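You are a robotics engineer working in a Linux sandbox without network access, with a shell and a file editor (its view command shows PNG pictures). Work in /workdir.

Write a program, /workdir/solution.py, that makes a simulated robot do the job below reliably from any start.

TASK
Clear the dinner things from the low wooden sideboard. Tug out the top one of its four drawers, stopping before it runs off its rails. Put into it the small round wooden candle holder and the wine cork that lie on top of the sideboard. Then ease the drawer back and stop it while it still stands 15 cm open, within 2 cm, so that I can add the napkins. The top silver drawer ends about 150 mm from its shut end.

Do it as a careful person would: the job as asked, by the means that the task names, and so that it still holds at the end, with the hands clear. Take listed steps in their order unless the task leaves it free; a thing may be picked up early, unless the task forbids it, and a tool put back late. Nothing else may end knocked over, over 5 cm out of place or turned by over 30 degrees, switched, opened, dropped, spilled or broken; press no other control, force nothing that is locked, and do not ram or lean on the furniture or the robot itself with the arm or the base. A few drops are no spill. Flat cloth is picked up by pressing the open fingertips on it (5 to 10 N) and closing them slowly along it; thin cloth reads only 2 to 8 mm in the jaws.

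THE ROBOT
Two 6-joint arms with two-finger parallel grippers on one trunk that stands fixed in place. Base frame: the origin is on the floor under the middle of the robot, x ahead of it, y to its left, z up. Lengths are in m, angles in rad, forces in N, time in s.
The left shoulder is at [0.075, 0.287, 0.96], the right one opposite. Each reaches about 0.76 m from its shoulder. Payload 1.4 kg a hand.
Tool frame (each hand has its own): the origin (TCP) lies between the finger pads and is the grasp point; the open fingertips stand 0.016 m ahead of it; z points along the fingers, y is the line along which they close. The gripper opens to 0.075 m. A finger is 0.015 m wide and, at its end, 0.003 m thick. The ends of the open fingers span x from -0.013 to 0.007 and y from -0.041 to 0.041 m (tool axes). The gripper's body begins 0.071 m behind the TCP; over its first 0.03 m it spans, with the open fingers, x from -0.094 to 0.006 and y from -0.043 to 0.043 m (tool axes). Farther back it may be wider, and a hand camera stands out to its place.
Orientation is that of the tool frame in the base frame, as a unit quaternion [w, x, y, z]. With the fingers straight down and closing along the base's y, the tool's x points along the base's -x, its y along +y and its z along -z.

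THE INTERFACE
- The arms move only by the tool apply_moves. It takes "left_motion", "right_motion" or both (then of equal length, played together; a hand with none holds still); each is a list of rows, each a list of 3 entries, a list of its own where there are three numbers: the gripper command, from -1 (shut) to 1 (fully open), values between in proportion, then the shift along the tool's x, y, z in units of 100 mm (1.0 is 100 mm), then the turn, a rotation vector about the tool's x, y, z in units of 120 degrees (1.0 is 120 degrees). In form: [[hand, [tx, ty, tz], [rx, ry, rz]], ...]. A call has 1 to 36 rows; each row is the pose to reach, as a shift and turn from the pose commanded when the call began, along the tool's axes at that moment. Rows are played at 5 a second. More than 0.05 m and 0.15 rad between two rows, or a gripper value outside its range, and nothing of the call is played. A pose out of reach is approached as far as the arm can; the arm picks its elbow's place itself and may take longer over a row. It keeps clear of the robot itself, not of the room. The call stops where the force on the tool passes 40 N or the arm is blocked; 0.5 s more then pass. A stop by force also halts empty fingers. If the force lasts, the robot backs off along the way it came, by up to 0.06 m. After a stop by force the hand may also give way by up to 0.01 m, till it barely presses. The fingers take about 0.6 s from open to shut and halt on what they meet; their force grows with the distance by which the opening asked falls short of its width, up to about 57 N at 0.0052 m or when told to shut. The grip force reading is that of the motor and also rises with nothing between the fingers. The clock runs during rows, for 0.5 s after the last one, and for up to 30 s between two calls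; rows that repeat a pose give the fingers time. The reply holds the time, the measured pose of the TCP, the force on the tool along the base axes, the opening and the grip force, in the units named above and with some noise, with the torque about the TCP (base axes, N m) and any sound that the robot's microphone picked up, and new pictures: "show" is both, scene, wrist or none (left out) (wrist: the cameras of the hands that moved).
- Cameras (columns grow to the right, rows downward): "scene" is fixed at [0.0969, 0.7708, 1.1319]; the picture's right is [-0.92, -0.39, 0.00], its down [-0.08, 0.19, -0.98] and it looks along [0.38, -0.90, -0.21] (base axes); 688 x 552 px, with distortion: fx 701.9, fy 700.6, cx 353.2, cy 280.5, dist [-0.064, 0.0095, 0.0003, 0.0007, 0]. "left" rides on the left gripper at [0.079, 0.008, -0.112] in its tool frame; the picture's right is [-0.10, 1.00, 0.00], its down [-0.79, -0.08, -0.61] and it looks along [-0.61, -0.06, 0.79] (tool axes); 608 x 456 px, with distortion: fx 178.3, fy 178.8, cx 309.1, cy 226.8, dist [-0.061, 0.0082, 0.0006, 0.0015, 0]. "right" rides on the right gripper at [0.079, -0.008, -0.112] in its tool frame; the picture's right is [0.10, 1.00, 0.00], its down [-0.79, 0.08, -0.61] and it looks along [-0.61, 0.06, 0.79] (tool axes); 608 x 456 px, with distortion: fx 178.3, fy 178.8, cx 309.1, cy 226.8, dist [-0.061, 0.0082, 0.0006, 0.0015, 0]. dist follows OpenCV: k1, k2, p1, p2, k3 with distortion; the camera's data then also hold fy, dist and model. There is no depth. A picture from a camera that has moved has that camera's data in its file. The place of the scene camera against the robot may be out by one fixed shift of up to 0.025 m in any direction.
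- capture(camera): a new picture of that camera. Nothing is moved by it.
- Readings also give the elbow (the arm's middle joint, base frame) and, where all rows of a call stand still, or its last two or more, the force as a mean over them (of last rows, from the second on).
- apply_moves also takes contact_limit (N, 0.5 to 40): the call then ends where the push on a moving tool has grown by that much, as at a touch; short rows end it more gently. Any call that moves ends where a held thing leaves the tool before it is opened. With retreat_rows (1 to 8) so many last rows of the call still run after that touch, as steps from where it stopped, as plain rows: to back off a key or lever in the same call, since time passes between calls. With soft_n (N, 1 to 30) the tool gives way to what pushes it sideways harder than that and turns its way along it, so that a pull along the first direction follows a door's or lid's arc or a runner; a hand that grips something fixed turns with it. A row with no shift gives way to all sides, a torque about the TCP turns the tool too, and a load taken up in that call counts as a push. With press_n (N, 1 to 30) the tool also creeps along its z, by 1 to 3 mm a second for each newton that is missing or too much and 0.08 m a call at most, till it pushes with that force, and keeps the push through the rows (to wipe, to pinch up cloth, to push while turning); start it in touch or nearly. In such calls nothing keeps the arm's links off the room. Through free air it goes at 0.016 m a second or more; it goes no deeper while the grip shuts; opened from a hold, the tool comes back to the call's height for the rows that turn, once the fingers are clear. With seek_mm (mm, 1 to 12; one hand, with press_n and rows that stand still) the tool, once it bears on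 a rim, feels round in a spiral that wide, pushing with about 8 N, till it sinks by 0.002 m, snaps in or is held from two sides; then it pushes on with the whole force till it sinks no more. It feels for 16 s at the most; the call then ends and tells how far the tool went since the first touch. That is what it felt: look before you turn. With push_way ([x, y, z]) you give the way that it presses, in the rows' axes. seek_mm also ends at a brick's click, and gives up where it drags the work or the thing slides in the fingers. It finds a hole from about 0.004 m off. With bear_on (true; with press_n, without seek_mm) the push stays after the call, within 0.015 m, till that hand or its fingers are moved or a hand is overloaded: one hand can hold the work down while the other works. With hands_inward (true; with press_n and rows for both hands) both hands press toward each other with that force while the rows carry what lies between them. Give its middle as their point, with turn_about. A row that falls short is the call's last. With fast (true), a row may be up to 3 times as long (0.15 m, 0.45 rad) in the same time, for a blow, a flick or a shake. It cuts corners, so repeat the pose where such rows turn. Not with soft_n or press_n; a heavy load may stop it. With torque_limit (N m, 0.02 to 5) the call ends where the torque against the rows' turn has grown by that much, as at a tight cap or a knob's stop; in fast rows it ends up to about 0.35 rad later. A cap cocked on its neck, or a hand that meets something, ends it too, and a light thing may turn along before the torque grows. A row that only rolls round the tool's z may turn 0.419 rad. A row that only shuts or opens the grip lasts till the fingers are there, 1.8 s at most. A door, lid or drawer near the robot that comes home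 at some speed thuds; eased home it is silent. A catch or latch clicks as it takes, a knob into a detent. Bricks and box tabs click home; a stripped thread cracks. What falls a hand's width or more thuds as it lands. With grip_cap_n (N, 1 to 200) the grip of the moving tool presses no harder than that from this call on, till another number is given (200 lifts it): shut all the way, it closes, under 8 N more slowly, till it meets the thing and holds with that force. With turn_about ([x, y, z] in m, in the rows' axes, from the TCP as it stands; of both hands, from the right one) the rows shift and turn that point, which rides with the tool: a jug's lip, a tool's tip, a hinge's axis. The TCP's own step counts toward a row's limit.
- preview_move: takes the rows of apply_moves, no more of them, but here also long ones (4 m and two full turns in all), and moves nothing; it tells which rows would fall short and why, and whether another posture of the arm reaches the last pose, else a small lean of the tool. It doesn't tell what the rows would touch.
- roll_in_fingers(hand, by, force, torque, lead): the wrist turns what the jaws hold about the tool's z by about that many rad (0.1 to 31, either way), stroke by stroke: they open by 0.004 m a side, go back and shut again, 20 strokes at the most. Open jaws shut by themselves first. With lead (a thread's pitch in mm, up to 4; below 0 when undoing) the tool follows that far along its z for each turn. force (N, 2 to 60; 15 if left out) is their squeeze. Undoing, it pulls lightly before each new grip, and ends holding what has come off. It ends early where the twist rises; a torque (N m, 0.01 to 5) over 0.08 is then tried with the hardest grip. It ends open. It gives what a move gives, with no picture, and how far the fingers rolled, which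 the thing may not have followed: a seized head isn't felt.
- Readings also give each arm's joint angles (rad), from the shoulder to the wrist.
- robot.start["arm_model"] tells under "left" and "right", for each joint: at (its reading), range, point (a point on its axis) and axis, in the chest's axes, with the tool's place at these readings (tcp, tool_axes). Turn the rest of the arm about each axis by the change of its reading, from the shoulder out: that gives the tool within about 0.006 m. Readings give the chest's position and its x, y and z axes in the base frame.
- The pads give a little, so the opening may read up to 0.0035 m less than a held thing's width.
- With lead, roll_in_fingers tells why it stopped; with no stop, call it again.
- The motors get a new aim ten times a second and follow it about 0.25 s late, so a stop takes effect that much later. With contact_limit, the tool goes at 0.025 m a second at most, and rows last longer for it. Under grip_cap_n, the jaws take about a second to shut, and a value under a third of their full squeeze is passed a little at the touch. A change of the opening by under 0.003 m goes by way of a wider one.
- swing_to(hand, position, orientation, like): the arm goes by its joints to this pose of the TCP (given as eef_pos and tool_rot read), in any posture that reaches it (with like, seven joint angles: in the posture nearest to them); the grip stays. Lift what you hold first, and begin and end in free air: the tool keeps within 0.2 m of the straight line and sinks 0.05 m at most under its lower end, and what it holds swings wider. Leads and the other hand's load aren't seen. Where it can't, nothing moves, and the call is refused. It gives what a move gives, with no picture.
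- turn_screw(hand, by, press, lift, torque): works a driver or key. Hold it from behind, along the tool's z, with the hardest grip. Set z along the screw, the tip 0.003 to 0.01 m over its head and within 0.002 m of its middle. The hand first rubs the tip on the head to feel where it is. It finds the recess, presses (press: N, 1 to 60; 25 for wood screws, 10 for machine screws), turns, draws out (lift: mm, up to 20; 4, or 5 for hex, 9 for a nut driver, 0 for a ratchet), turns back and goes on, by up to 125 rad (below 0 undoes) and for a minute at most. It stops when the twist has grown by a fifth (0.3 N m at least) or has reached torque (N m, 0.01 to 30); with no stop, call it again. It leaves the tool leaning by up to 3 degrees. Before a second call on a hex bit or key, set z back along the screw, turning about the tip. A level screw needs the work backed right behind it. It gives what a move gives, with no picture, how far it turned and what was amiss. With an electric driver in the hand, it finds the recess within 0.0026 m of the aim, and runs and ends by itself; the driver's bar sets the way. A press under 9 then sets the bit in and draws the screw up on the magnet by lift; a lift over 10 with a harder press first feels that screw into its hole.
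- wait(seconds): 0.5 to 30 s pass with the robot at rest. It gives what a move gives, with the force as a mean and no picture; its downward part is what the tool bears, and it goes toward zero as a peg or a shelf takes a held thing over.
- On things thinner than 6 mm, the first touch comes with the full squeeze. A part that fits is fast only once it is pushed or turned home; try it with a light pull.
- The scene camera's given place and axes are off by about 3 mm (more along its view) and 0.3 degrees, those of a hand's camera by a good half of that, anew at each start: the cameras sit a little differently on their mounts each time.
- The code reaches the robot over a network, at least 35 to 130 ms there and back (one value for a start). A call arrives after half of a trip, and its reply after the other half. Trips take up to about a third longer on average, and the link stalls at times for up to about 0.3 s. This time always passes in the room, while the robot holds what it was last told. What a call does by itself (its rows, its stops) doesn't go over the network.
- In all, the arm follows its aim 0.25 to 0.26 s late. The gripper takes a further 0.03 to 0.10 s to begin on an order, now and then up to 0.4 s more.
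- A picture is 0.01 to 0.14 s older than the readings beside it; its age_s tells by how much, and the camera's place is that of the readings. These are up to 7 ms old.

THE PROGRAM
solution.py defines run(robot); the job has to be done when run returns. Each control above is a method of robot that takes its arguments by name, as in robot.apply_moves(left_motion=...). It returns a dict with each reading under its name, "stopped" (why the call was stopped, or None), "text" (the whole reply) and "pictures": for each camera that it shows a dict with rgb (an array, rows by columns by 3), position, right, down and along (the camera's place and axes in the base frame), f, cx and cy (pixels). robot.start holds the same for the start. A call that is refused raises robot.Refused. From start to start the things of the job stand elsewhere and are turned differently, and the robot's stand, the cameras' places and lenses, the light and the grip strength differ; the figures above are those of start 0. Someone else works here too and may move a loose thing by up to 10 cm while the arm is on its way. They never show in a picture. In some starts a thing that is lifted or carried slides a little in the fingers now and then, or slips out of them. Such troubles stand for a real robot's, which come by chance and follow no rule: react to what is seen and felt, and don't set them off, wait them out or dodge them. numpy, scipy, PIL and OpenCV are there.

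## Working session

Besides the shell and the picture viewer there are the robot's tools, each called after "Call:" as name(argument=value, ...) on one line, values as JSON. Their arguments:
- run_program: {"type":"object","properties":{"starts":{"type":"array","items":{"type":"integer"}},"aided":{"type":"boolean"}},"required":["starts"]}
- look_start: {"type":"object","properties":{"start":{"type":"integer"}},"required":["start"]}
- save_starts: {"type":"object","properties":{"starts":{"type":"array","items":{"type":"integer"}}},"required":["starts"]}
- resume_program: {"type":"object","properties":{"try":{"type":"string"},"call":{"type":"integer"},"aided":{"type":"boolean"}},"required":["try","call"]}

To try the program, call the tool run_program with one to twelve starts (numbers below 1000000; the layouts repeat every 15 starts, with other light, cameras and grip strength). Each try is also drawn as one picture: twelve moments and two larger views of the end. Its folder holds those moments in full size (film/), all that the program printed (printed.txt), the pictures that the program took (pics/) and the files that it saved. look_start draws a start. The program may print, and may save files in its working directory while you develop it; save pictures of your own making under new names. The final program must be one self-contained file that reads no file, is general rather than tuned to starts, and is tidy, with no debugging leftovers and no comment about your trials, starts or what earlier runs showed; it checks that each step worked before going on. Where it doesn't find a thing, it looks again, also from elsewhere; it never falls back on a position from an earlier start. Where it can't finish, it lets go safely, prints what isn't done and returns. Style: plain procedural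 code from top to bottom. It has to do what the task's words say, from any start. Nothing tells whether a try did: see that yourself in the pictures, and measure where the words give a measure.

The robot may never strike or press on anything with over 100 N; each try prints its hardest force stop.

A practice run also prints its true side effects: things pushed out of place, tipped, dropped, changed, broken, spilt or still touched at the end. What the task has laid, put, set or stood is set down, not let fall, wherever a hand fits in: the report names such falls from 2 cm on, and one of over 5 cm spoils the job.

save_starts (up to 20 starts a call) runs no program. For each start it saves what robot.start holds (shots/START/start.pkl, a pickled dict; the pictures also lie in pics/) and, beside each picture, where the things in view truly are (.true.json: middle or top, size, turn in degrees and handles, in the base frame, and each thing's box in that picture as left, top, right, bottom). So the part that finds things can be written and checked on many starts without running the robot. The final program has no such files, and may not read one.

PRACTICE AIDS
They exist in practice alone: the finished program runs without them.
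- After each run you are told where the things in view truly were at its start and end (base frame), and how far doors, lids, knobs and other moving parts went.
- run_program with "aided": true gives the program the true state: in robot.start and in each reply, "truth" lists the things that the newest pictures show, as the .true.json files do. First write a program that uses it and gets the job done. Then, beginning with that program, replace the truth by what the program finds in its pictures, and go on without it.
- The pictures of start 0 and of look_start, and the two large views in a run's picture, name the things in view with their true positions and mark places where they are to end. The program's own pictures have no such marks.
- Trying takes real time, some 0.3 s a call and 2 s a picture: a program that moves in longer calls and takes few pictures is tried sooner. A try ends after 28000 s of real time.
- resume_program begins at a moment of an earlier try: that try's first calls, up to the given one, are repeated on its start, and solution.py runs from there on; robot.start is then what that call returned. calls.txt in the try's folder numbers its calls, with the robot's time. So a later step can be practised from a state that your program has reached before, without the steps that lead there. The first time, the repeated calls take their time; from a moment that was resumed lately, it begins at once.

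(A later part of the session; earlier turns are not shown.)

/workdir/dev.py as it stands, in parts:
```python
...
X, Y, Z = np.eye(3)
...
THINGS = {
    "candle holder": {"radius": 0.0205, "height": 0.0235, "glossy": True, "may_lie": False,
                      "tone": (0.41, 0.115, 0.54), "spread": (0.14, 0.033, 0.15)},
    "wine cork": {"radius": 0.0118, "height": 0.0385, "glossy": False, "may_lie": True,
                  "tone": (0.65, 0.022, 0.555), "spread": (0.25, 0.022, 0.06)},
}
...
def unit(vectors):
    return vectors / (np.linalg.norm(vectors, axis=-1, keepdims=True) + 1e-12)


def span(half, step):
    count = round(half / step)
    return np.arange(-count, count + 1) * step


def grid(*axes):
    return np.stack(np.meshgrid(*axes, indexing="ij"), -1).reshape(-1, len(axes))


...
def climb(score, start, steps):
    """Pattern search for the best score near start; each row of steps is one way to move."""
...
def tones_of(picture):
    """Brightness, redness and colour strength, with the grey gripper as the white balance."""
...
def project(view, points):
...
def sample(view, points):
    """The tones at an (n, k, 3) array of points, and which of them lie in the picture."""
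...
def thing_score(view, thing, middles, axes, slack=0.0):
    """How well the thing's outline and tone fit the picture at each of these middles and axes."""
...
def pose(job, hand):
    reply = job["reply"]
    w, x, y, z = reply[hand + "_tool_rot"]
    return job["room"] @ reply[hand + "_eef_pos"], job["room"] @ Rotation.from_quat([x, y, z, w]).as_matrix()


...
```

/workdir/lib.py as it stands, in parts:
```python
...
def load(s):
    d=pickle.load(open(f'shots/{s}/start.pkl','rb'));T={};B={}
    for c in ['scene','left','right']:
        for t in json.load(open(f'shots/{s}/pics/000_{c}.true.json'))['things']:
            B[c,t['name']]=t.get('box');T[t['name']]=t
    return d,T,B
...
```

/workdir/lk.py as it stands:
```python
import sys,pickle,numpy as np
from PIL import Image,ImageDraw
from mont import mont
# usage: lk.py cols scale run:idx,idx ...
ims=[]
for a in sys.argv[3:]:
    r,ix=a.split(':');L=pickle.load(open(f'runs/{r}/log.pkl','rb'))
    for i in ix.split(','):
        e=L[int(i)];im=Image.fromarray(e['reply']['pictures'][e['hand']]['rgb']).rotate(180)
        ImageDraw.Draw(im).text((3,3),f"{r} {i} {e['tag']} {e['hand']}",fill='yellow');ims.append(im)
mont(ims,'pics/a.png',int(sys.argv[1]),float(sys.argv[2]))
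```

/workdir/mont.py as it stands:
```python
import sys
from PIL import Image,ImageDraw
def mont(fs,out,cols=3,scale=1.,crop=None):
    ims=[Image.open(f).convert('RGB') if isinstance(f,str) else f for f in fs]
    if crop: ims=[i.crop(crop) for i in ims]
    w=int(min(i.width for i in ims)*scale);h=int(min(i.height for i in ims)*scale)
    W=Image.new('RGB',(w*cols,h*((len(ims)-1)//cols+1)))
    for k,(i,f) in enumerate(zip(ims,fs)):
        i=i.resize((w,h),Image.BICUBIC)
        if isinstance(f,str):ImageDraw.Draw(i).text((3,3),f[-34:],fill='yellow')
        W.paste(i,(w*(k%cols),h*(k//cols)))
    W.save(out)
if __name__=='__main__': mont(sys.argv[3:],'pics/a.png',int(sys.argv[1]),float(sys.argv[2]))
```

Call:
run_program(starts=[2,3,4,5,6,7,8,9,10,11,13,14], aided=true)

```text
start 2: the program ran to its end; ended at 144 s after 83 calls; force stops 0; side effects: none; picture: runs/008_start2/film.png
truly, at the start (base frame, m): top silver drawer middle [0.786, 0.0, 0.707], slid to 0.0 (shut 0.0, open 0.31); candle holder middle [0.668, -0.071, 0.838], turned 23.0 degrees; wine cork middle [0.753, 0.069, 0.845], turned 88.0 degrees
truly, at the end (base frame, m): top silver drawer middle [0.639, 0.0, 0.707], slid to 0.1467 (shut 0.0, open 0.31); candle holder middle [0.631, 0.038, 0.706], turned 71.0 degrees; top silver drawer compartment top [0.696, 0.0, 0.692], turned 0.0 degrees; wine cork middle [0.621, -0.123, 0.712], turned 23.0 degrees
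truly, parts that move: top silver drawer slides from 0 (shut) to 310 (open) mm: 0 at the start, 0 to 257.3 on the way, 146.7 at the end; third silver drawer slides from 0 (shut) to 310 (open) mm: 0 at the start, 0 to 0 on the way, 0 at the end; second silver drawer slides from 0 (shut) to 310 (open) mm: 0 at the start, 0 to 0 on the way, 0 at the end
The top drawer stands 142 mm open.
The candle holder is in the drawer.
The wine cork is in the drawer.

start 3: the program ran to its end; ended at 136 s after 83 calls; force stops 0; side effects: none; picture: runs/008_start3/film.png
truly, at the start (base frame, m): top silver drawer middle [0.736, -0.05, 0.707], slid to 0.0 (shut 0.0, open 0.31); candle holder middle [0.723, -0.162, 0.838], turned 93.0 degrees; wine cork middle [0.72, -0.047, 0.845], turned -117.0 degrees
truly, at the end (base frame, m): top silver drawer middle [0.588, -0.05, 0.707], slid to 0.1474 (shut 0.0, open 0.31); candle holder middle [0.58, -0.012, 0.706], turned 149.0 degrees; top silver drawer compartment top [0.646, -0.05, 0.692], turned 0.0 degrees; wine cork middle [0.589, -0.124, 0.712], turned -71.0 degrees
truly, parts that move: top silver drawer slides from 0 (shut) to 310 (open) mm: 0 at the start, 0 to 258.1 on the way, 147.4 at the end; third silver drawer slides from 0 (shut) to 310 (open) mm: 0 at the start, 0 to 0 on the way, 0 at the end; second silver drawer slides from 0 (shut) to 310 (open) mm: 0 at the start, 0 to 0 on the way, 0 at the end
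The top drawer stands 146 mm open.
The candle holder is in the drawer.
The wine cork is in the drawer.

start 4: the program ran to its end; ended at 128 s after 80 calls; force stops 0; side effects: none; picture: runs/008_start4/film.png
truly, at the start (base frame, m): top silver drawer middle [0.786, -0.05, 0.707], slid to 0.0 (shut 0.0, open 0.31); candle holder middle [0.705, -0.108, 0.838], turned -167.0 degrees; wine cork middle [0.694, 0.119, 0.845], turned -173.0 degrees
truly, at the end (base frame, m): top silver drawer middle [0.641, -0.05, 0.707], slid to 0.1447 (shut 0.0, open 0.31); candle holder middle [0.641, -0.014, 0.705], turned -116.0 degrees; top silver drawer compartment top [0.698, -0.05, 0.692], turned 0.0 degrees; wine cork middle [0.64, 0.039, 0.712], turned 133.0 degrees
truly, parts that move: top silver drawer slides from 0 (shut) to 310 (open) mm: 0 at the start, 0 to 257.2 on the way, 144.7 at the end; third silver drawer slides from 0 (shut) to 310 (open) mm: 0 at the start, 0 to 0 on the way, 0 at the end; second silver drawer slides from 0 (shut) to 310 (open) mm: 0 at the start, 0 to 0 on the way, 0 at the end
The top drawer stands 140 mm open.
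The candle holder is in the drawer.
The wine cork is in the drawer.

start 5: the program ran to its end; ended at 126 s after 80 calls; force stops 0; side effects: none; picture: runs/008_start5/film.png
truly, at the start (base frame, m): top silver drawer middle [0.786, -0.05, 0.707], slid to 0.0 (shut 0.0, open 0.31); candle holder middle [0.711, -0.156, 0.838], turned -105.0 degrees; wine cork middle [0.718, -0.046, 0.845], turned -64.0 degrees
truly, at the end (base frame, m): top silver drawer middle [0.636, -0.05, 0.707], slid to 0.1493 (shut 0.0, open 0.31); candle holder middle [0.63, -0.011, 0.706], turned -49.0 degrees; top silver drawer compartment top [0.694, -0.05, 0.692], turned 0.0 degrees; wine cork middle [0.63, -0.057, 0.704], turned -2.0 degrees
truly, parts that move: top silver drawer slides from 0 (shut) to 310 (open) mm: 0 at the start, 0 to 255.6 on the way, 149.3 at the end; third silver drawer slides from 0 (shut) to 310 (open) mm: 0 at the start, 0 to 0 on the way, 0 at the end; second silver drawer slides from 0 (shut) to 310 (open) mm: 0 at the start, 0 to 0 on the way, 0 at the end
The top drawer stands 148 mm open.
The candle holder is in the drawer.
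The wine cork is in the drawer.

start 6: the program ran to its end; ended at 143 s after 87 calls; force stops 0; side effects: none; picture: runs/008_start6/film.png
truly, at the start (base frame, m): top silver drawer middle [0.786, 0.0, 0.707], slid to 0.0 (shut 0.0, open 0.31); candle holder middle [0.721, 0.013, 0.838], turned 35.0 degrees; wine cork middle [0.71, 0.14, 0.845], turned -160.0 degrees
truly, at the end (base frame, m): top silver drawer middle [0.636, 0.0, 0.707], slid to 0.1494 (shut 0.0, open 0.31); candle holder middle [0.627, 0.033, 0.706], turned 76.0 degrees; top silver drawer compartment top [0.694, 0.0, 0.692], turned 0.0 degrees; wine cork middle [0.638, -0.133, 0.712], turned 144.0 degrees
truly, parts that move: top silver drawer slides from 0 (shut) to 310 (open) mm: 0 at the start, 0 to 257.7 on the way, 149.4 at the end; third silver drawer slides from 0 (shut) to 310 (open) mm: 0 at the start, 0 to 0 on the way, 0 at the end; second silver drawer slides from 0 (shut) to 310 (open) mm: 0 at the start, 0 to 0 on the way, 0 at the end
The top drawer stands 148 mm open.
The candle holder is in the drawer.
The wine cork is in the drawer.

start 7: the program ran to its end; ended at 135 s after 83 calls; force stops 0; side effects: none; picture: runs/008_start7/film.png
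truly, at the start (base frame, m): top silver drawer middle [0.786, 0.0, 0.707], slid to 0.0 (shut 0.0, open 0.31); candle holder middle [0.673, 0.019, 0.838], turned 73.0 degrees; wine cork middle [0.748, -0.041, 0.845], turned -26.0 degrees
truly, at the end (base frame, m): top silver drawer middle [0.639, 0.0, 0.707], slid to 0.1471 (shut 0.0, open 0.31); candle holder middle [0.646, -0.015, 0.705], turned 30.0 degrees; top silver drawer compartment top [0.696, 0.0, 0.692], turned 0.0 degrees; wine cork middle [0.624, -0.078, 0.712], turned 36.0 degrees
truly, parts that move: top silver drawer slides from 0 (shut) to 310 (open) mm: 0 at the start, 0 to 256.3 on the way, 147.1 at the end; third silver drawer slides from 0 (shut) to 310 (open) mm: 0 at the start, 0 to 0 on the way, 0 at the end; second silver drawer slides from 0 (shut) to 310 (open) mm: 0 at the start, 0 to 0 on the way, 0 at the end
The top drawer stands 144 mm open.
The candle holder is in the drawer.
The wine cork is in the drawer.

start 8: the program ran to its end; ended at 143 s after 86 calls; force stops 0; side effects: none; picture: runs/008_start8/film.png
truly, at the start (base frame, m): top silver drawer middle [0.786, 0.05, 0.707], slid to 0.0 (shut 0.0, open 0.31); candle holder middle [0.745, -0.118, 0.838], turned 164.0 degrees; wine cork middle [0.734, 0.215, 0.845], turned -84.0 degrees
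truly, at the end (base frame, m): top silver drawer middle [0.635, 0.05, 0.707], slid to 0.1509 (shut 0.0, open 0.31); candle holder middle [0.627, 0.084, 0.706], turned -138.0 degrees; top silver drawer compartment top [0.692, 0.05, 0.692], turned 0.0 degrees; wine cork middle [0.63, -0.074, 0.712], turned -146.0 degrees
truly, parts that move: top silver drawer slides from 0 (shut) to 310 (open) mm: 0 at the start, 0 to 257.8 on the way, 150.9 at the end; third silver drawer slides from 0 (shut) to 310 (open) mm: 0 at the start, 0 to 0 on the way, 0 at the end; second silver drawer slides from 0 (shut) to 310 (open) mm: 0 at the start, 0 to 0 on the way, 0 at the end
The top drawer stands 149 mm open.
The candle holder is in the drawer.
The wine cork is in the drawer.

start 9: the program ran to its end; ended at 216 s after 131 calls; force stops 0; side effects: none; picture: runs/008_start9/film.png
truly, at the start (base frame, m): top silver drawer middle [0.786, 0.0, 0.707], slid to 0.0 (shut 0.0, open 0.31); candle holder middle [0.704, -0.045, 0.838], turned -175.0 degrees; wine cork middle [0.735, 0.122, 0.845], turned 0.0 degrees
truly, at the end (base frame, m): top silver drawer middle [0.638, 0.0, 0.707], slid to 0.1477 (shut 0.0, open 0.31); candle holder middle [0.756, -0.005, 0.838], turned -180.0 degrees; top silver drawer compartment top [0.695, 0.0, 0.692], turned 0.0 degrees; wine cork middle [0.641, -0.013, 0.712], turned -55.0 degrees
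truly, parts that move: top silver drawer slides from 0 (shut) to 310 (open) mm: 0 at the start, 0 to 257.4 on the way, 147.7 at the end; third silver drawer slides from 0 (shut) to 310 (open) mm: 0 at the start, 0 to 0 on the way, 0 at the end; second silver drawer slides from 0 (shut) to 310 (open) mm: 0 at the start, 0 to 0 on the way, 0 at the end
The top drawer stands 147 mm open.
Not done: the candle holder was not seen in the drawer.
The wine cork is in the drawer.

start 10: the program ran to its end; ended at 139 s after 83 calls; force stops 0; side effects: none; picture: runs/008_start10/film.png
truly, at the start (base frame, m): top silver drawer middle [0.736, 0.05, 0.707], slid to 0.0 (shut 0.0, open 0.31); candle holder middle [0.688, -0.07, 0.838], turned -77.0 degrees; wine cork middle [0.652, 0.031, 0.845], turned 84.0 degrees
truly, at the end (base frame, m): top silver drawer middle [0.588, 0.05, 0.707], slid to 0.1474 (shut 0.0, open 0.31); candle holder middle [0.585, 0.093, 0.705], turned -29.0 degrees; top silver drawer compartment top [0.646, 0.05, 0.692], turned 0.0 degrees; wine cork middle [0.592, -0.077, 0.712], turned 42.0 degrees
truly, parts that move: top silver drawer slides from 0 (shut) to 310 (open) mm: 0 at the start, 0 to 259.6 on the way, 147.4 at the end; third silver drawer slides from 0 (shut) to 310 (open) mm: 0 at the start, 0 to 0 on the way, 0 at the end; second silver drawer slides from 0 (shut) to 310 (open) mm: 0 at the start, 0 to 0 on the way, 0 at the end
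The top drawer stands 146 mm open.
The candle holder is in the drawer.
The wine cork is in the drawer.

start 11: the program ran to its end; ended at 142 s after 83 calls; force stops 0; side effects: none; picture: runs/008_start11/film.png
truly, at the start (base frame, m): top silver drawer middle [0.636, 0.05, 0.707], slid to 0.0 (shut 0.0, open 0.31); candle holder middle [0.603, -0.18, 0.838], turned -21.0 degrees; wine cork middle [0.67, 0.067, 0.845], turned 172.0 degrees
truly, at the end (base frame, m): top silver drawer middle [0.488, 0.05, 0.707], slid to 0.1478 (shut 0.0, open 0.31); candle holder middle [0.463, 0.087, 0.706], turned 36.0 degrees; top silver drawer compartment top [0.545, 0.05, 0.692], turned 0.0 degrees; wine cork middle [0.465, -0.082, 0.712], turned 123.0 degrees; fork middle [0.485, 0.244, 0.693], turned 0.0 degrees; fork middle [0.485, 0.287, 0.693], turned -2.0 degrees; fork middle [0.485, 0.204, 0.693], turned -1.0 degrees; fork middle [0.485, 0.161, 0.693], turned -1.0 degrees; spoon middle [0.485, -0.157, 0.695], turned -1.0 degrees; fork middle [0.485, 0.118, 0.693], turned 0.0 degrees; spoon middle [0.483, -0.106, 0.695], turned 0.0 degrees; spoon middle [0.485, 0.068, 0.695], turned -1.0 degrees
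truly, parts that move: top silver drawer slides from 0 (shut) to 310 (open) mm: 0 at the start, 0 to 205.5 on the way, 147.8 at the end; third silver drawer slides from 0 (shut) to 310 (open) mm: 0 at the start, 0 to 0 on the way, 0 at the end; second silver drawer slides from 0 (shut) to 310 (open) mm: 0 at the start, 0 to 0 on the way, 0 at the end
The top drawer stands 147 mm open.
The candle holder is in the drawer.
The wine cork is in the drawer.

start 13: the program ran to its end; ended at 147 s after 86 calls; force stops 0; side effects: none; picture: runs/008_start13/film.png
truly, at the start (base frame, m): top silver drawer middle [0.786, 0.0, 0.707], slid to 0.0 (shut 0.0, open 0.31); candle holder middle [0.673, -0.191, 0.838], turned -87.0 degrees; wine cork middle [0.689, 0.089, 0.845], turned -158.0 degrees
truly, at the end (base frame, m): top silver drawer middle [0.64, 0.0, 0.707], slid to 0.1454 (shut 0.0, open 0.31); candle holder middle [0.627, 0.034, 0.706], turned -27.0 degrees; top silver drawer compartment top [0.698, 0.0, 0.692], turned 0.0 degrees; wine cork middle [0.643, -0.133, 0.712], turned 153.0 degrees
truly, parts that move: top silver drawer slides from 0 (shut) to 310 (open) mm: 0 at the start, 0 to 255.9 on the way, 145.4 at the end; third silver drawer slides from 0 (shut) to 310 (open) mm: 0 at the start, 0 to 0 on the way, 0 at the end; second silver drawer slides from 0 (shut) to 310 (open) mm: 0 at the start, 0 to 0 on the way, 0 at the end
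The top drawer stands 145 mm open.
The candle holder is in the drawer.
The wine cork is in the drawer.

start 14: the program ran to its end; ended at 157 s after 90 calls; force stops 0; side effects: none; picture: runs/008_start14/film.png
truly, at the start (base frame, m): top silver drawer middle [0.786, 0.0, 0.707], slid to 0.0 (shut 0.0, open 0.31); candle holder middle [0.696, -0.204, 0.838], turned 61.0 degrees; wine cork middle [0.715, 0.131, 0.845], turned 75.0 degrees
truly, at the end (base frame, m): top silver drawer middle [0.639, 0.0, 0.707], slid to 0.1467 (shut 0.0, open 0.31); candle holder middle [0.636, 0.135, 0.705], turned 135.0 degrees; top silver drawer compartment top [0.696, 0.0, 0.692], turned 0.0 degrees; wine cork middle [0.643, -0.014, 0.712], turned 21.0 degrees
truly, parts that move: top silver drawer slides from 0 (shut) to 310 (open) mm: 0 at the start, 0 to 258.4 on the way, 146.7 at the end; third silver drawer slides from 0 (shut) to 310 (open) mm: 0 at the start, 0 to 0 on the way, 0 at the end; second silver drawer slides from 0 (shut) to 310 (open) mm: 0 at the start, 0 to 0 on the way, 0 at the end; monday lid turns from 0 (shut) to 120 (open) degrees: -0 at the start, -0 to -0 on the way, -0 at the end; tuesday lid turns from 0 (shut) to 120 (open) degrees: -0 at the start, -0 to -0 on the way, -0 at the end; wednesday lid turns from 0 (shut) to 120 (open) degrees: -0 at the start, -0 to -0 on the way, -0 at the end
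The top drawer stands 145 mm open.
The candle holder is in the drawer.
The wine cork is in the drawer.
```

```bash
cd /workdir && grep -n "!!" runs/00[78]_*/log.txt | cut -c1-300; sed -n '/^plan/,$p' runs/008_start9/log.txt | cut -c1-150 | head -70
```

```text
plan left candle holder cost 1.8 swing 0 tilt 64 roll 0 tip 0.009 past 0.014 cam 0.042 spare 0.008
plan right candle holder cost 0.5 swing 0 tilt 54 roll 0 tip 0.009 past 0.014 cam 0.053 spare 0.013
plan left wine cork cost 0.5 swing 0 tilt 54 roll 0 tip 0.009 past 0.014 cam 0.030 spare 0.007
plan right wine cork cost 251.7 swing -5 tilt 80 roll 15 tip 0.021 past 0.003 cam 0.023 spare -0.011
   39.8 l [0.301 0.261 1.037] lag [ 2  0 -3] F [ 0.6  0.9 -2. ] w 0.04  
   43.8 r [ 0.658 -0.062  0.9  ] lag [ 0 -3  7] F [-11.9  -4.8  -0.4] w 0.075  
look 7 still_there right [0.3 1.  0.6]
seen close right candle holder 0.432 [ 0.75  -0.     0.833]  true [ 0.756 -0.005  0.838] 0
seen close right wine cork 0.462 [0.743 0.138 0.829]  true [0.735 0.122 0.845] 0
   46.1 r [ 0.623 -0.077  0.982] lag [  2  -3 -11] F [ 4.7  1.1 -0.4] w 0.075  
plan left candle holder cost 11.8 swing 15 tilt 76 roll -5 tip 0.013 past 0.010 cam 0.009 spare 0.005
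plan right candle holder cost 10.1 swing -15 tilt 74 roll 5 tip 0.013 past 0.010 cam 0.012 spare 0.004
plan left wine cork cost 0.9 swing 0 tilt 56 roll 0 tip 0.009 past 0.014 cam 0.018 spare 0.006
plan right wine cork cost 337.9 swing -5 tilt 80 roll 20 tip 0.025 past 0.003 cam 0.013 spare -0.032
   49.6 r [ 0.302 -0.257  1.042] lag [1 2 2] F [0.9 1.8 0. ] w 0.075  
   53.6 l [0.694 0.147 0.89 ] lag [-1  3  6] F [-8.1  2.1  0.6] w 0.075  
look 8 still_there left [ 2.4 -1.  -1. ]
seen close left candle holder 0.583 [ 0.75  -0.002  0.824]  true [ 0.756 -0.005  0.838] 0
seen close left wine cork 0.497 [0.736 0.12  0.824]  true [0.735 0.122 0.845] 0
plan left wine cork cost 1.1 swing 0 tilt 58 roll 0 tip 0.009 past 0.014 cam 0.018 spare 0.011
   56.3 l [0.726 0.123 0.85 ] lag [0 4 6] F [-5.5  1.9  1. ] w 0.075  
look 9 still_there left [ 2.2 -1.1 -1.1]
seen close left wine cork 0.655 [0.731 0.121 0.824]  true [0.735 0.122 0.845] 0
plan left wine cork cost 0.8 swing 0 tilt 56 roll 0 tip 0.009 past 0.014 cam 0.024 spare 0.010
   58.3 l [0.735 0.119 0.844] lag [3 2 9] F [-8.3  2.9  1.4] w 0.075  
   59.5 l [0.733 0.12  0.839] lag [5 1 5] F [ 8.4 -2.3  0.7] w 0.075  
   61.5 l [0.734 0.121 0.839] lag [6 2 5] F [ 1.2 -0.4  0. ] w 0.023  
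   65.6 l [ 0.525 -0.033  0.758] lag [ 3 -2  8] F [-0.8  0.   1.6] w 0.023  
look 10 put_in left [ 0.8 -2.3 -1.8]
spot [ 0.528 -0.007  0.696] clutter 0.037 0.428
   67.4 l [ 0.529 -0.012  0.731] lag [ 0 -1  5] F [-4.2  2.8  2.6] w 0.023  
   68.6 l [ 0.529 -0.012  0.72 ] lag [-1 -1  4] F [-4.6  3.   2.6] w 0.023  
   69.8 l [ 0.529 -0.013  0.717] lag [-1 -1  6] F [-6.7  3.8  1.3] w 0.023  
   71.0 l [ 0.529 -0.012  0.711] lag [-1  0  4] F [-3.3  1.3  2.2] w 0.023  
   72.3 l [ 0.529 -0.012  0.708] lag [-1 -1  6] F [-4.2  1.6  2.9] w 0.023  
   73.5 l [ 0.531 -0.013  0.707] lag [ 1 -1 11] F [-5.6  2.3  4.9] w 0.023  
   74.7 l [ 0.532 -0.013  0.707] lag [ 2 -2 16] F [-6.8  4.3  6. ] w 0.023  
   75.8 l [ 0.532 -0.013  0.708] lag [ 2 -2  9] F [-1.6  1.6  3.3] w 0.023  
   77.6 l [ 0.533 -0.014  0.708] lag [ 3 -3  9] F [-1.1  0.6  1.8] w 0.041  
release [ 0.53  -0.008  0.695] floor 0.696
   79.2 l [ 0.529 -0.011  0.742] lag [-1  0 -7] F [ 3.8 -2.2 -2.9] w 0.041  
look 11 seen_in_drawer left [ 0.7 -2.6 -1.8]
seen drawer left wine cork 0.574 [ 0.527 -0.007  0.697]  true [ 0.532 -0.013  0.712] 0
   81.8 l [ 0.53  -0.011  0.923] lag [ 0  0 -9] F [-1.4 -0.4 -2.4] w 0.041  
plan left candle holder cost 19.8 swing 15 tilt 76 roll -5 tip 0.013 past 0.006 cam 0.009 spare 0.003
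plan right candle holder cost 18.3 swing -15 tilt 76 roll 5 tip 0.013 past 0.010 cam 0.005 spare 0.001
   85.1 l [0.302 0.26  1.041] lag [ 3 -1  1] F [ 1.7 -0.6  1.4] w 0.041  
   89.5 r [ 0.704 -0.003  0.898] lag [-1  1 10] F [-7.  -3.4  1.2] w 0.075  
look 12 still_there right [-0.6  0.4  0.7]
seen close right candle holder 0.392 [ 0.75  -0.001  0.833]  true [ 0.756 -0.005  0.838] 0
plan right candle holder cost 10.3 swing -15 tilt 74 roll 5 tip 0.013 past 0.010 cam 0.012 spare 0.004
   91.8 r [ 0.735 -0.003  0.858] lag [0 1 9] F [-9.6 -4.5  2.4] w 0.075  
look 13 still_there right [-0.6  0.7  1. ]
seen close right candle holder 0.077 [0.676 0.026 0.83 ]  true [ 0.756 -0.005  0.838] 0
   93.9 r [ 0.697 -0.01   0.943] lag [ 2  0 -6] F [6.9 2.9 0.1] w 0.075  
   96.8 l [0.59  0.152 0.953] lag [-2  2  3] F [-4.6  1.7 -0.3] w 0.003  
   96.8 r [ 0.597 -0.146  0.939] lag [ -1   1 -11] F [ 2.   1.4 -1.5] w 0.005  
look 14 survey left [ 1.7 -1.1 -1.4]
look 15 survey right [0.4 0.8 0.7]
seen survey left 0.37 candle holder 0.355 [0.746 0.    0.827]  true [ 0.756 -0.005  0.838] 0
seen survey left 0.21 candle holder 0.285 [0.775 0.438 0.829]  true [ 0.756 -0.005  0.838] 0
seen survey left 0.13 candle holder 0.23 [0.629 0.209 0.822]  true [ 0.756 -0.005  0.838] 0
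seen survey right 0.36 candle holder 0.371 [ 0.752 -0.006  0.832]  true [ 0.756 -0.005  0.838] 0
seen survey right 0.22 candle holder 0.218 [ 0.657 -0.175  0.833]  true [ 0.756 -0.005  0.838] 0
seen survey right 0.23 candle holder 0.203 [ 0.678 -0.188  0.839]  true [ 0.756 -0.005  0.838] 0
plan left candle holder cost 15.3 swing 15 tilt 76 roll -5 tip 0.013 past 0.010 cam 0.008 spare 0.001
plan right candle holder cost 10.7 swing -15 tilt 74 roll 5 tip 0.013 past 0.010 cam 0.010 spare 0.004
   100.6 l [0.303 0.259 1.041] lag [ 4 -2  1] F [ 3.7 -0.7  3.9] w 0.003  
   103.0 r [ 0.7   -0.012  0.9  ] lag [-2  1  8] F [-6.5 -2.4  1.3] w 0.075  
look 16 still_there right [-0.4  0.3  0.7]
```

```bash
cd /workdir && sed -n '/^plan/,/trace_extra/p' runs/008_start5/log.txt | cut -c1-150 | tail -32
```

```text
   62.7 r [ 0.515 -0.012  0.921] lag [ -1  -1 -11] F [ 0.5 -0.2 -2.9] w 0.058  
plan left wine cork cost 3.5 swing 0 tilt 72 roll 0 tip 0.009 past 0.014 cam 0.020 spare 0.009
plan right wine cork cost 1.2 swing 0 tilt 60 roll 0 tip 0.009 past 0.014 cam 0.036 spare 0.011
   65.7 r [ 0.671 -0.065  0.884] lag [-4  3  3] F [-7.4 -3.   1.2] w 0.075  
look 11 still_there right [-1.  -1.8  1.5]
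seen close right wine cork 0.524 [ 0.719 -0.05   0.822]  true [ 0.718 -0.046  0.845] 0
plan right wine cork cost 1.2 swing 0 tilt 60 roll 0 tip 0.009 past 0.014 cam 0.034 spare 0.011
   68.1 r [ 0.712 -0.055  0.85 ] lag [0 3 7] F [-8.1 -2.6  0.3] w 0.075  
look 12 still_there right [-1.1 -2.3  1.3]
seen close right wine cork 0.405 [ 0.721 -0.048  0.821]  true [ 0.718 -0.046  0.845] 0
plan right wine cork cost 1.3 swing 0 tilt 60 roll 0 tip 0.009 past 0.014 cam 0.031 spare 0.007
   70.1 r [ 0.722 -0.05   0.839] lag [1 0 8] F [-7.6 -3.5  0.4] w 0.075  
   72.0 r [ 0.723 -0.049  0.84 ] lag [1 1 8] F [-1.8  0.   1.5] w 0.022  
   76.0 r [ 0.532 -0.065  0.756] lag [2 2 6] F [0.6 1.  2. ] w 0.022  
look 13 put_in right [ 0.4 -2.   2. ]
spot [ 0.518 -0.086  0.692] clutter 0.033 0.964
   77.7 r [ 0.521 -0.083  0.735] lag [2 2 7] F [0.9 0.8 1. ] w 0.022  
   79.0 r [ 0.518 -0.084  0.719] lag [-2  1  3] F [-1.8 -0.3  2.8] w 0.022  
   80.1 r [ 0.518 -0.084  0.714] lag [-2  1  3] F [-3.7 -0.7  2.1] w 0.022  
   81.3 r [ 0.518 -0.084  0.709] lag [-2  1  3] F [-4.2 -0.6  2.5] w 0.022  
   82.4 r [ 0.52  -0.083  0.708] lag [0 2 7] F [-3.6 -1.   4.6] w 0.022  
   83.6 r [ 0.524 -0.081  0.707] lag [ 4  4 12] F [-4.9 -0.6  4.1] w 0.022  
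   84.5 r [ 0.524 -0.081  0.708] lag [4 4 5] F [ 1.3 -0.2 -0.4] w 0.022  
   86.3 r [ 0.524 -0.082  0.708] lag [4 3 5] F [ 0.8  0.8 -0.3] w 0.04  
release [ 0.52  -0.085  0.69 ] floor 0.692
   87.8 r [ 0.519 -0.084  0.749] lag [ 0  1 -4] F [ 2.8  1.6 -1.8] w 0.04  
look 14 seen_in_drawer right [ 0.6 -2.1  2.1]
seen drawer right wine cork 0.291 [ 0.525 -0.057  0.688] lying [0.055 0.999 0.   ] true [ 0.524 -0.057  0.704] 90
   90.1 r [ 0.518 -0.084  0.921] lag [-2  2 -8] F [-0.5  0.5 -2. ] w 0.04  
   92.8 r [ 0.3   -0.258  1.035] lag [ 0  3 -5] F [-0.1  0.4 -2.9] w 0.04  
   95.8 l [ 0.45  -0.027  0.864] lag [1 1 3] F [-1.6  0.3  0.3] w 0.004  
look 15 trace_extra left [0.2 0.7 2.5]
```

```bash
cd /workdir && python3 lk.py 3 1 008_start9:12,13 008_start5:12,13,14,15; grep -h "seen drawer" runs/00[78]*/log.txt | cut -c1-130; grep -h "open by" runs/00[78]*/log.txt | paste - - - ; grep "seen close" runs/00[78]*/log.txt | awk '{print $1,$3,$4,$6}' | sed 's/runs.//;s/.log.txt:seen//' | sort -k4 -n | head -24 | paste - - -
```

```text
seen drawer right candle holder 0.107 [0.422 0.064 0.68 ]  true [0.39  0.088 0.706] 6
seen drawer left wine cork 0.568 [ 0.401 -0.085  0.697]  true [ 0.401 -0.08   0.712] 0
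seen drawer right candle holder 0.1 [ 0.558 -0.03   0.704]  true [ 0.528 -0.007  0.705] 2
seen drawer left wine cork 0.527 [ 0.518 -0.184  0.7  ]  true [ 0.523 -0.181  0.712] 0
seen drawer right candle holder 0.094 [0.503 0.073 0.707]  true [0.474 0.093 0.705] 2
seen drawer left wine cork 0.558 [ 0.479 -0.085  0.697]  true [ 0.481 -0.077  0.712] 0
seen drawer right candle holder 0.131 [0.402 0.084 0.705]  true [0.406 0.087 0.706] 6
seen drawer left wine cork 0.576 [ 0.405 -0.085  0.696]  true [ 0.408 -0.082  0.712] 0
seen drawer right candle holder 0.096 [0.544 0.014 0.721]  true [0.516 0.034 0.706] 6
seen drawer left wine cork 0.624 [ 0.528 -0.142  0.702]  true [ 0.533 -0.133  0.712] 0
seen drawer left wine cork 0.547 [ 0.535 -0.014  0.695]  true [ 0.531 -0.014  0.712] 0
seen drawer right candle holder 0.122 [0.549 0.114 0.694]  true [0.525 0.135 0.705] 2
seen drawer right candle holder 0.091 [0.52  0.036 0.692]  true [0.52  0.038 0.706] 5
seen drawer left wine cork 0.498 [ 0.515 -0.123  0.688]  true [ 0.51  -0.123  0.712] 0
seen drawer right candle holder 0.113 [ 0.47  -0.006  0.704]  true [ 0.47  -0.012  0.706] 5
seen drawer right wine cork 0.279 [ 0.481 -0.121  0.698]  true [ 0.479 -0.124  0.712] 0
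seen drawer right candle holder 0.102 [ 0.544 -0.025  0.695]  true [ 0.526 -0.007  0.705] 2
seen drawer left wine cork 0.574 [0.529 0.041 0.688]  true [0.528 0.039 0.712] 0
seen drawer right candle holder 0.113 [ 0.551 -0.043  0.704]  true [ 0.524 -0.011  0.706] 5
seen drawer right wine cork 0.291 [ 0.525 -0.057  0.688] lying [0.055 0.999 0.   ] true [ 0.524 -0.057  0.704] 90
seen drawer right candle holder 0.054 [ 0.551 -0.     0.701]  true [0.519 0.033 0.706] 7
seen drawer left wine cork 0.617 [ 0.528 -0.143  0.702]  true [ 0.53  -0.133  0.712] 0
seen drawer left candle holder 0.492 [ 0.539 -0.014  0.695]  true [ 0.537 -0.015  0.705] 0
seen drawer right wine cork 0.176 [ 0.512 -0.079  0.703]  true [ 0.515 -0.078  0.712] 0
seen drawer right candle holder 0.145 [0.546 0.074 0.719]  true [0.52  0.084 0.706] 6
seen drawer left wine cork 0.578 [ 0.522 -0.08   0.696]  true [ 0.524 -0.074  0.712] 0
seen drawer left wine cork 0.574 [ 0.527 -0.007  0.697]  true [ 0.532 -0.013  0.712] 0
open by reading 0.215	open by reading 0.15	open by sight [0.149 0.148]
open by reading 0.26	open by reading 0.15	open by sight [0.147 0.143]
open by reading 0.262	open by reading 0.149	open by sight [0.147 0.145]
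open by reading 0.206	open by reading 0.148	open by sight [0.147 0.147]
open by reading 0.261	open by reading 0.149	open by sight [0.144 0.146]
open by reading 0.26	open by reading 0.149	open by sight [0.145 0.144]
open by reading 0.261	open by reading 0.149	open by sight [0.144 0.14 ]
open by reading 0.263	open by reading 0.151	open by sight [0.144 0.147]
open by reading 0.261	open by reading 0.148	open by sight [0.14 0.14]
open by reading 0.258	open by reading 0.151	open by sight [0.149 0.147]
open by reading 0.259	open by reading 0.152	open by sight [0.149 0.146]
open by reading 0.258	open by reading 0.149	open by sight [0.143 0.144]
open by reading 0.26	open by reading 0.15	open by sight [0.148 0.149]
open by reading 0.26	open by reading 0.15	open by sight [0.146 0.148]
008_start9 right candle 0.077	008_start9 left candle 0.094	008_start9 right candle 0.119
008_start9 left candle 0.122	008_start9 right candle 0.123	008_start9 left candle 0.128
008_start9 right candle 0.135	008_start9 right candle 0.184	008_start2 right wine 0.223
008_start13 right candle 0.254	008_start11 right candle 0.28	008_start13 right candle 0.294
008_start6 right candle 0.324	008_start14 right candle 0.331	008_start10 right candle 0.333
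008_start14 right candle 0.338	008_start7 left candle 0.348	008_start5 right candle 0.358
008_start2 right candle 0.359	008_start8 right candle 0.36	008_start4 right candle 0.361
008_start3 right candle 0.376	007_start1 right candle 0.377	008_start8 right candle 0.385
```

View /workdir/pics/a.png

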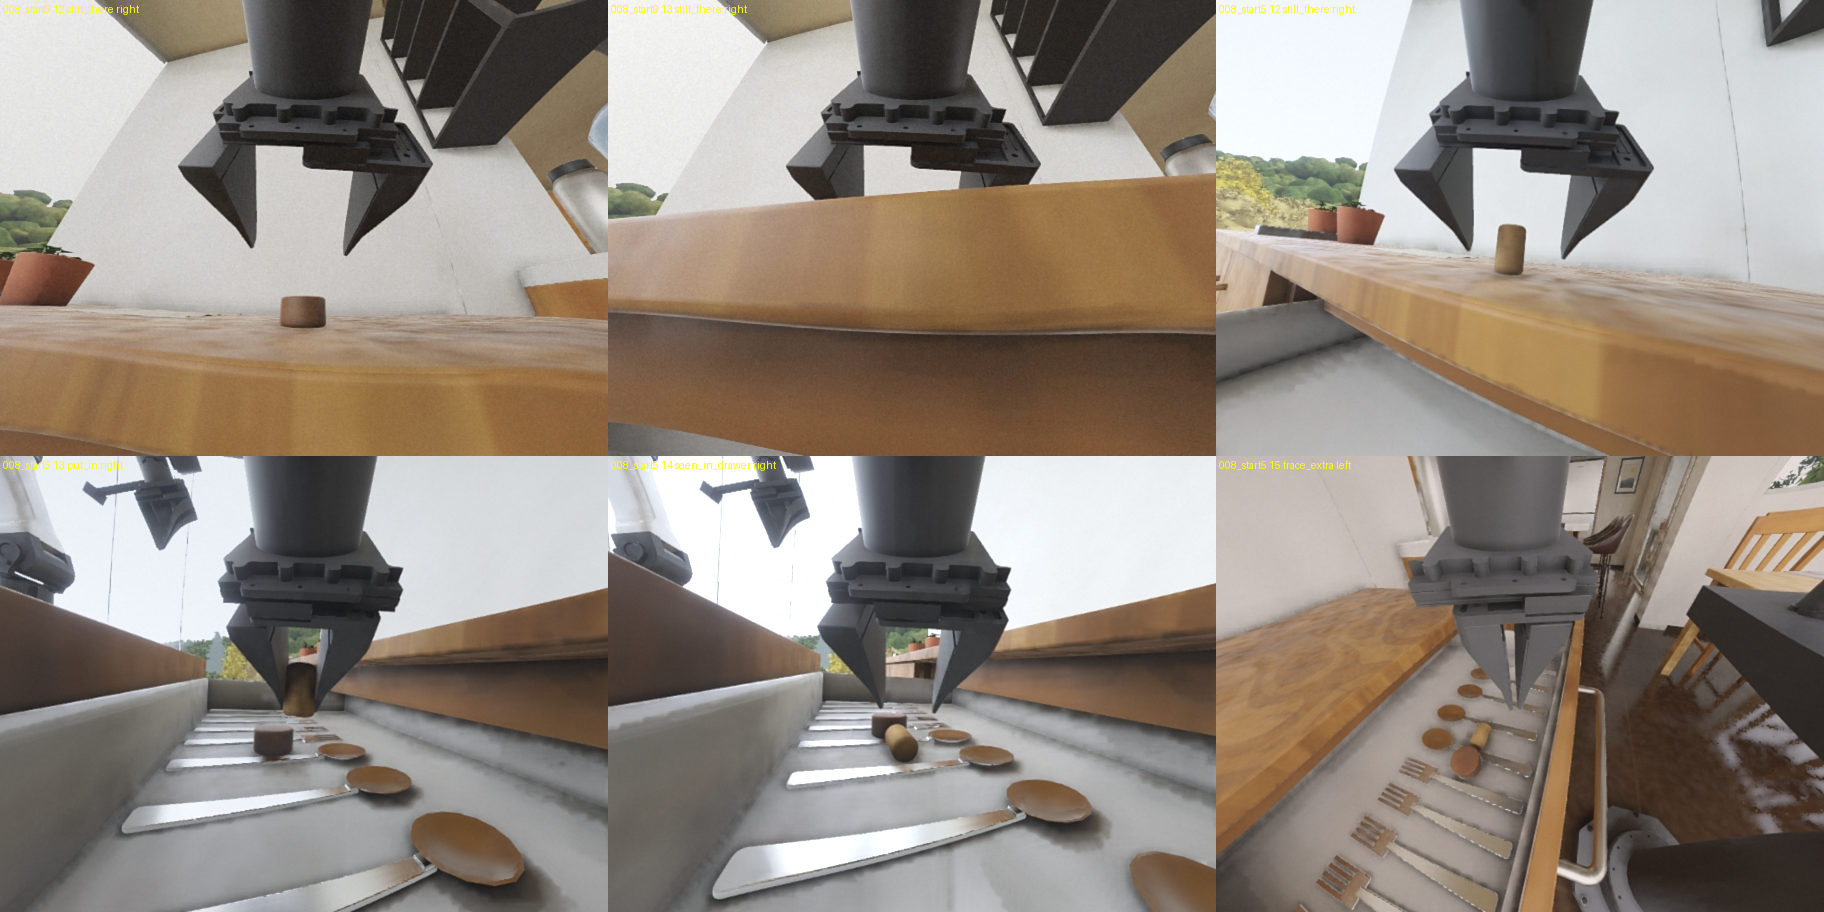

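```bash
cd /workdir && nproc && cat > ds.py <<'E'
from dev import *
import dev,pickle,glob
def looks(pats):
    for pat in pats:
      for d in sorted(glob.glob(pat)):
        for i,e in enumerate(pickle.load(open(d+'/log.pkl','rb'))):
            p=e['reply']['pictures'][e['hand']]
            v=dict(p,axes=e['axes'],eye=e['eye'],skew=e['skew'],tones=tones_of(p))
            yield d[5:],i,e,v,{t['name']:t for t in e['reply'].get('truth',[])}
BARS={0:(.61,-.05),1:(.46,.05),2:(.61,0),3:(.56,-.05),4:(.61,-.05),5:(.61,-.05),6:(.61,0),7:(.61,0),8:(.61,.05),9:(.61,0),10:(.56,.05),11:(.46,.05),12:(.61,-.05),13:(.61,0),14:(.61,0)}
def truebar(d):return np.r_[BARS[int(d.split('start')[1])%15],.75]
def crop(v,c,th,axis=Z,n=110,txt=''):
    from PIL import Image,ImageDraw
    a=unit(c-v['eye']);s=unit(np.cross(Z,a));A=np.array([a,s,np.cross(a,s)])
    P=c+grid(np.linspace(.035,-.035,n),np.linspace(.035,-.035,n)).reshape(n,n,2)@A[[2,1]]
    u,w=project(v,P);g=cv2.remap(v['rgb'],u,w,cv2.INTER_CUBIC)
    e1=unit(np.cross(axis,A[0]));e2=np.cross(axis,e1)
    for t in np.linspace(0,6.28,25):
        for z in(-.5,.5):
            q=A@(c+th['radius']*(np.cos(t)*e1+np.sin(t)*e2)+z*th['height']*axis-v['eye']);q=q/q[0]*np.linalg.norm(c-v['eye'])
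            cv2.circle(g,(int(n/2-q[1]/.07*n),int(n/2-q[2]/.07*n)),0,(0,0,255),-1)
    im=Image.fromarray(g);ImageDraw.Draw(im).text((2,1),txt,fill='lime');return im
E
cat > t9.py <<'E'
from ds import *
from mont import mont
import collections
D=collections.defaultdict(list);ims=[];POS=[]
for d,i,e,v,T in looks(['runs/00[78]*']):
    if e['tag'] not in('survey','still_there','seen_in_drawer','trace_extra'):continue
    h=e['hand']
    for n,th in THINGS.items():
        if n not in T or T[n].get('tilt',0)>20:continue
        c=np.array(T[n]['centre'])-truebar(d)+e['bar'][h];low=c[2]<.78
        if low!=(e['tag'] in('seen_in_drawer','trace_extra')):continue
        if not low and v['eye'][2]<c[2]-.01:continue
        if e['tag']=='seen_in_drawer' and np.linalg.norm((c-e['reply'][h+'_eef_pos'])[:2])>.03:continue
        w=dict(th,spread=(.5,.12,.45))
        a=unit(c-v['eye']);s=unit(np.cross(Z,a));A=np.array([a,s,np.cross(a,s)])
        G=c+grid(span(.012,.006),span(.016,.002),span(.016,.002))@A
        f=lambda m,sl=0:thing_score(v,w,m,np.tile(Z,(len(m),1)),sl)
        m,val=climb(f,G[np.argmax(f(G,.002))],A*[[.008],[.002],[.002]])
        if val<.15:continue
        P=m+grid(span(.5,.25)*th['radius'],span(.3,.15)*th['height'])@A[1:]
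        t,_=sample(v,P[None]);D[n,e['tag'],h].append(np.r_[t[0].mean(0),t[0].std(0),val])
        POS.append((d,i,n,m))
        if n=='candle holder':ims.append((e['tag'],h,crop(v,m,th,txt=f"{d[9:]}:{i}{h[0]} {thing_score(v,th,m[None],Z[None])[0]:.2f}")))
for k,x in sorted(D.items()):x=np.array(x);print(k,len(x),x.mean(0),x.std(0)[:3])
pickle.dump(POS,open('pos.pkl','wb'))
ims.sort(key=lambda a:a[:2]);mont([a[2] for a in ims],'pics/a.png',16)
E
python3 t9.py
```

```text
2
('candle holder', 'seen_in_drawer', 'left') 1 [0.436 0.128 0.506 0.039 0.005 0.045 0.487] [0. 0. 0.]
('candle holder', 'seen_in_drawer', 'right') 12 [0.305 0.047 0.134 0.092 0.029 0.058 0.336] [0.028 0.011 0.028]
('candle holder', 'still_there', 'left') 10 [0.471 0.116 0.488 0.063 0.012 0.05  0.49 ] [0.03 0.01 0.05]
('candle holder', 'still_there', 'right') 33 [0.399 0.106 0.451 0.074 0.017 0.056 0.417] [0.027 0.012 0.071]
('candle holder', 'survey', 'left') 21 [0.47  0.118 0.576 0.043 0.011 0.057 0.302] [0.025 0.006 0.032]
('candle holder', 'survey', 'right') 21 [0.389 0.111 0.49  0.068 0.014 0.052 0.294] [0.049 0.009 0.035]
('candle holder', 'trace_extra', 'left') 13 [0.445 0.149 0.532 0.017 0.014 0.034 0.605] [0.014 0.007 0.033]
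('candle holder', 'trace_extra', 'right') 13 [0.438 0.12  0.338 0.024 0.015 0.035 0.543] [0.037 0.03  0.09 ]
('wine cork', 'seen_in_drawer', 'left') 11 [0.587 0.012 0.558 0.04  0.009 0.018 0.513] [0.029 0.009 0.01 ]
('wine cork', 'seen_in_drawer', 'right') 2 [ 0.268 -0.007  0.43   0.038  0.014  0.053  0.474] [0.013 0.005 0.014]
('wine cork', 'still_there', 'left') 24 [0.677 0.021 0.545 0.049 0.009 0.019 0.404] [0.038 0.005 0.017]
('wine cork', 'still_there', 'right') 30 [0.489 0.028 0.522 0.083 0.012 0.036 0.458] [0.071 0.008 0.062]
('wine cork', 'survey', 'left') 14 [0.726 0.026 0.567 0.055 0.007 0.012 0.339] [0.024 0.006 0.01 ]
('wine cork', 'survey', 'right') 14 [0.519 0.024 0.566 0.082 0.011 0.026 0.361] [0.049 0.006 0.012]
('wine cork', 'trace_extra', 'left') 12 [0.612 0.021 0.49  0.069 0.012 0.078 0.467] [0.048 0.006 0.16 ]
('wine cork', 'trace_extra', 'right') 10 [0.571 0.003 0.411 0.092 0.011 0.06  0.476] [0.08  0.012 0.195]
```

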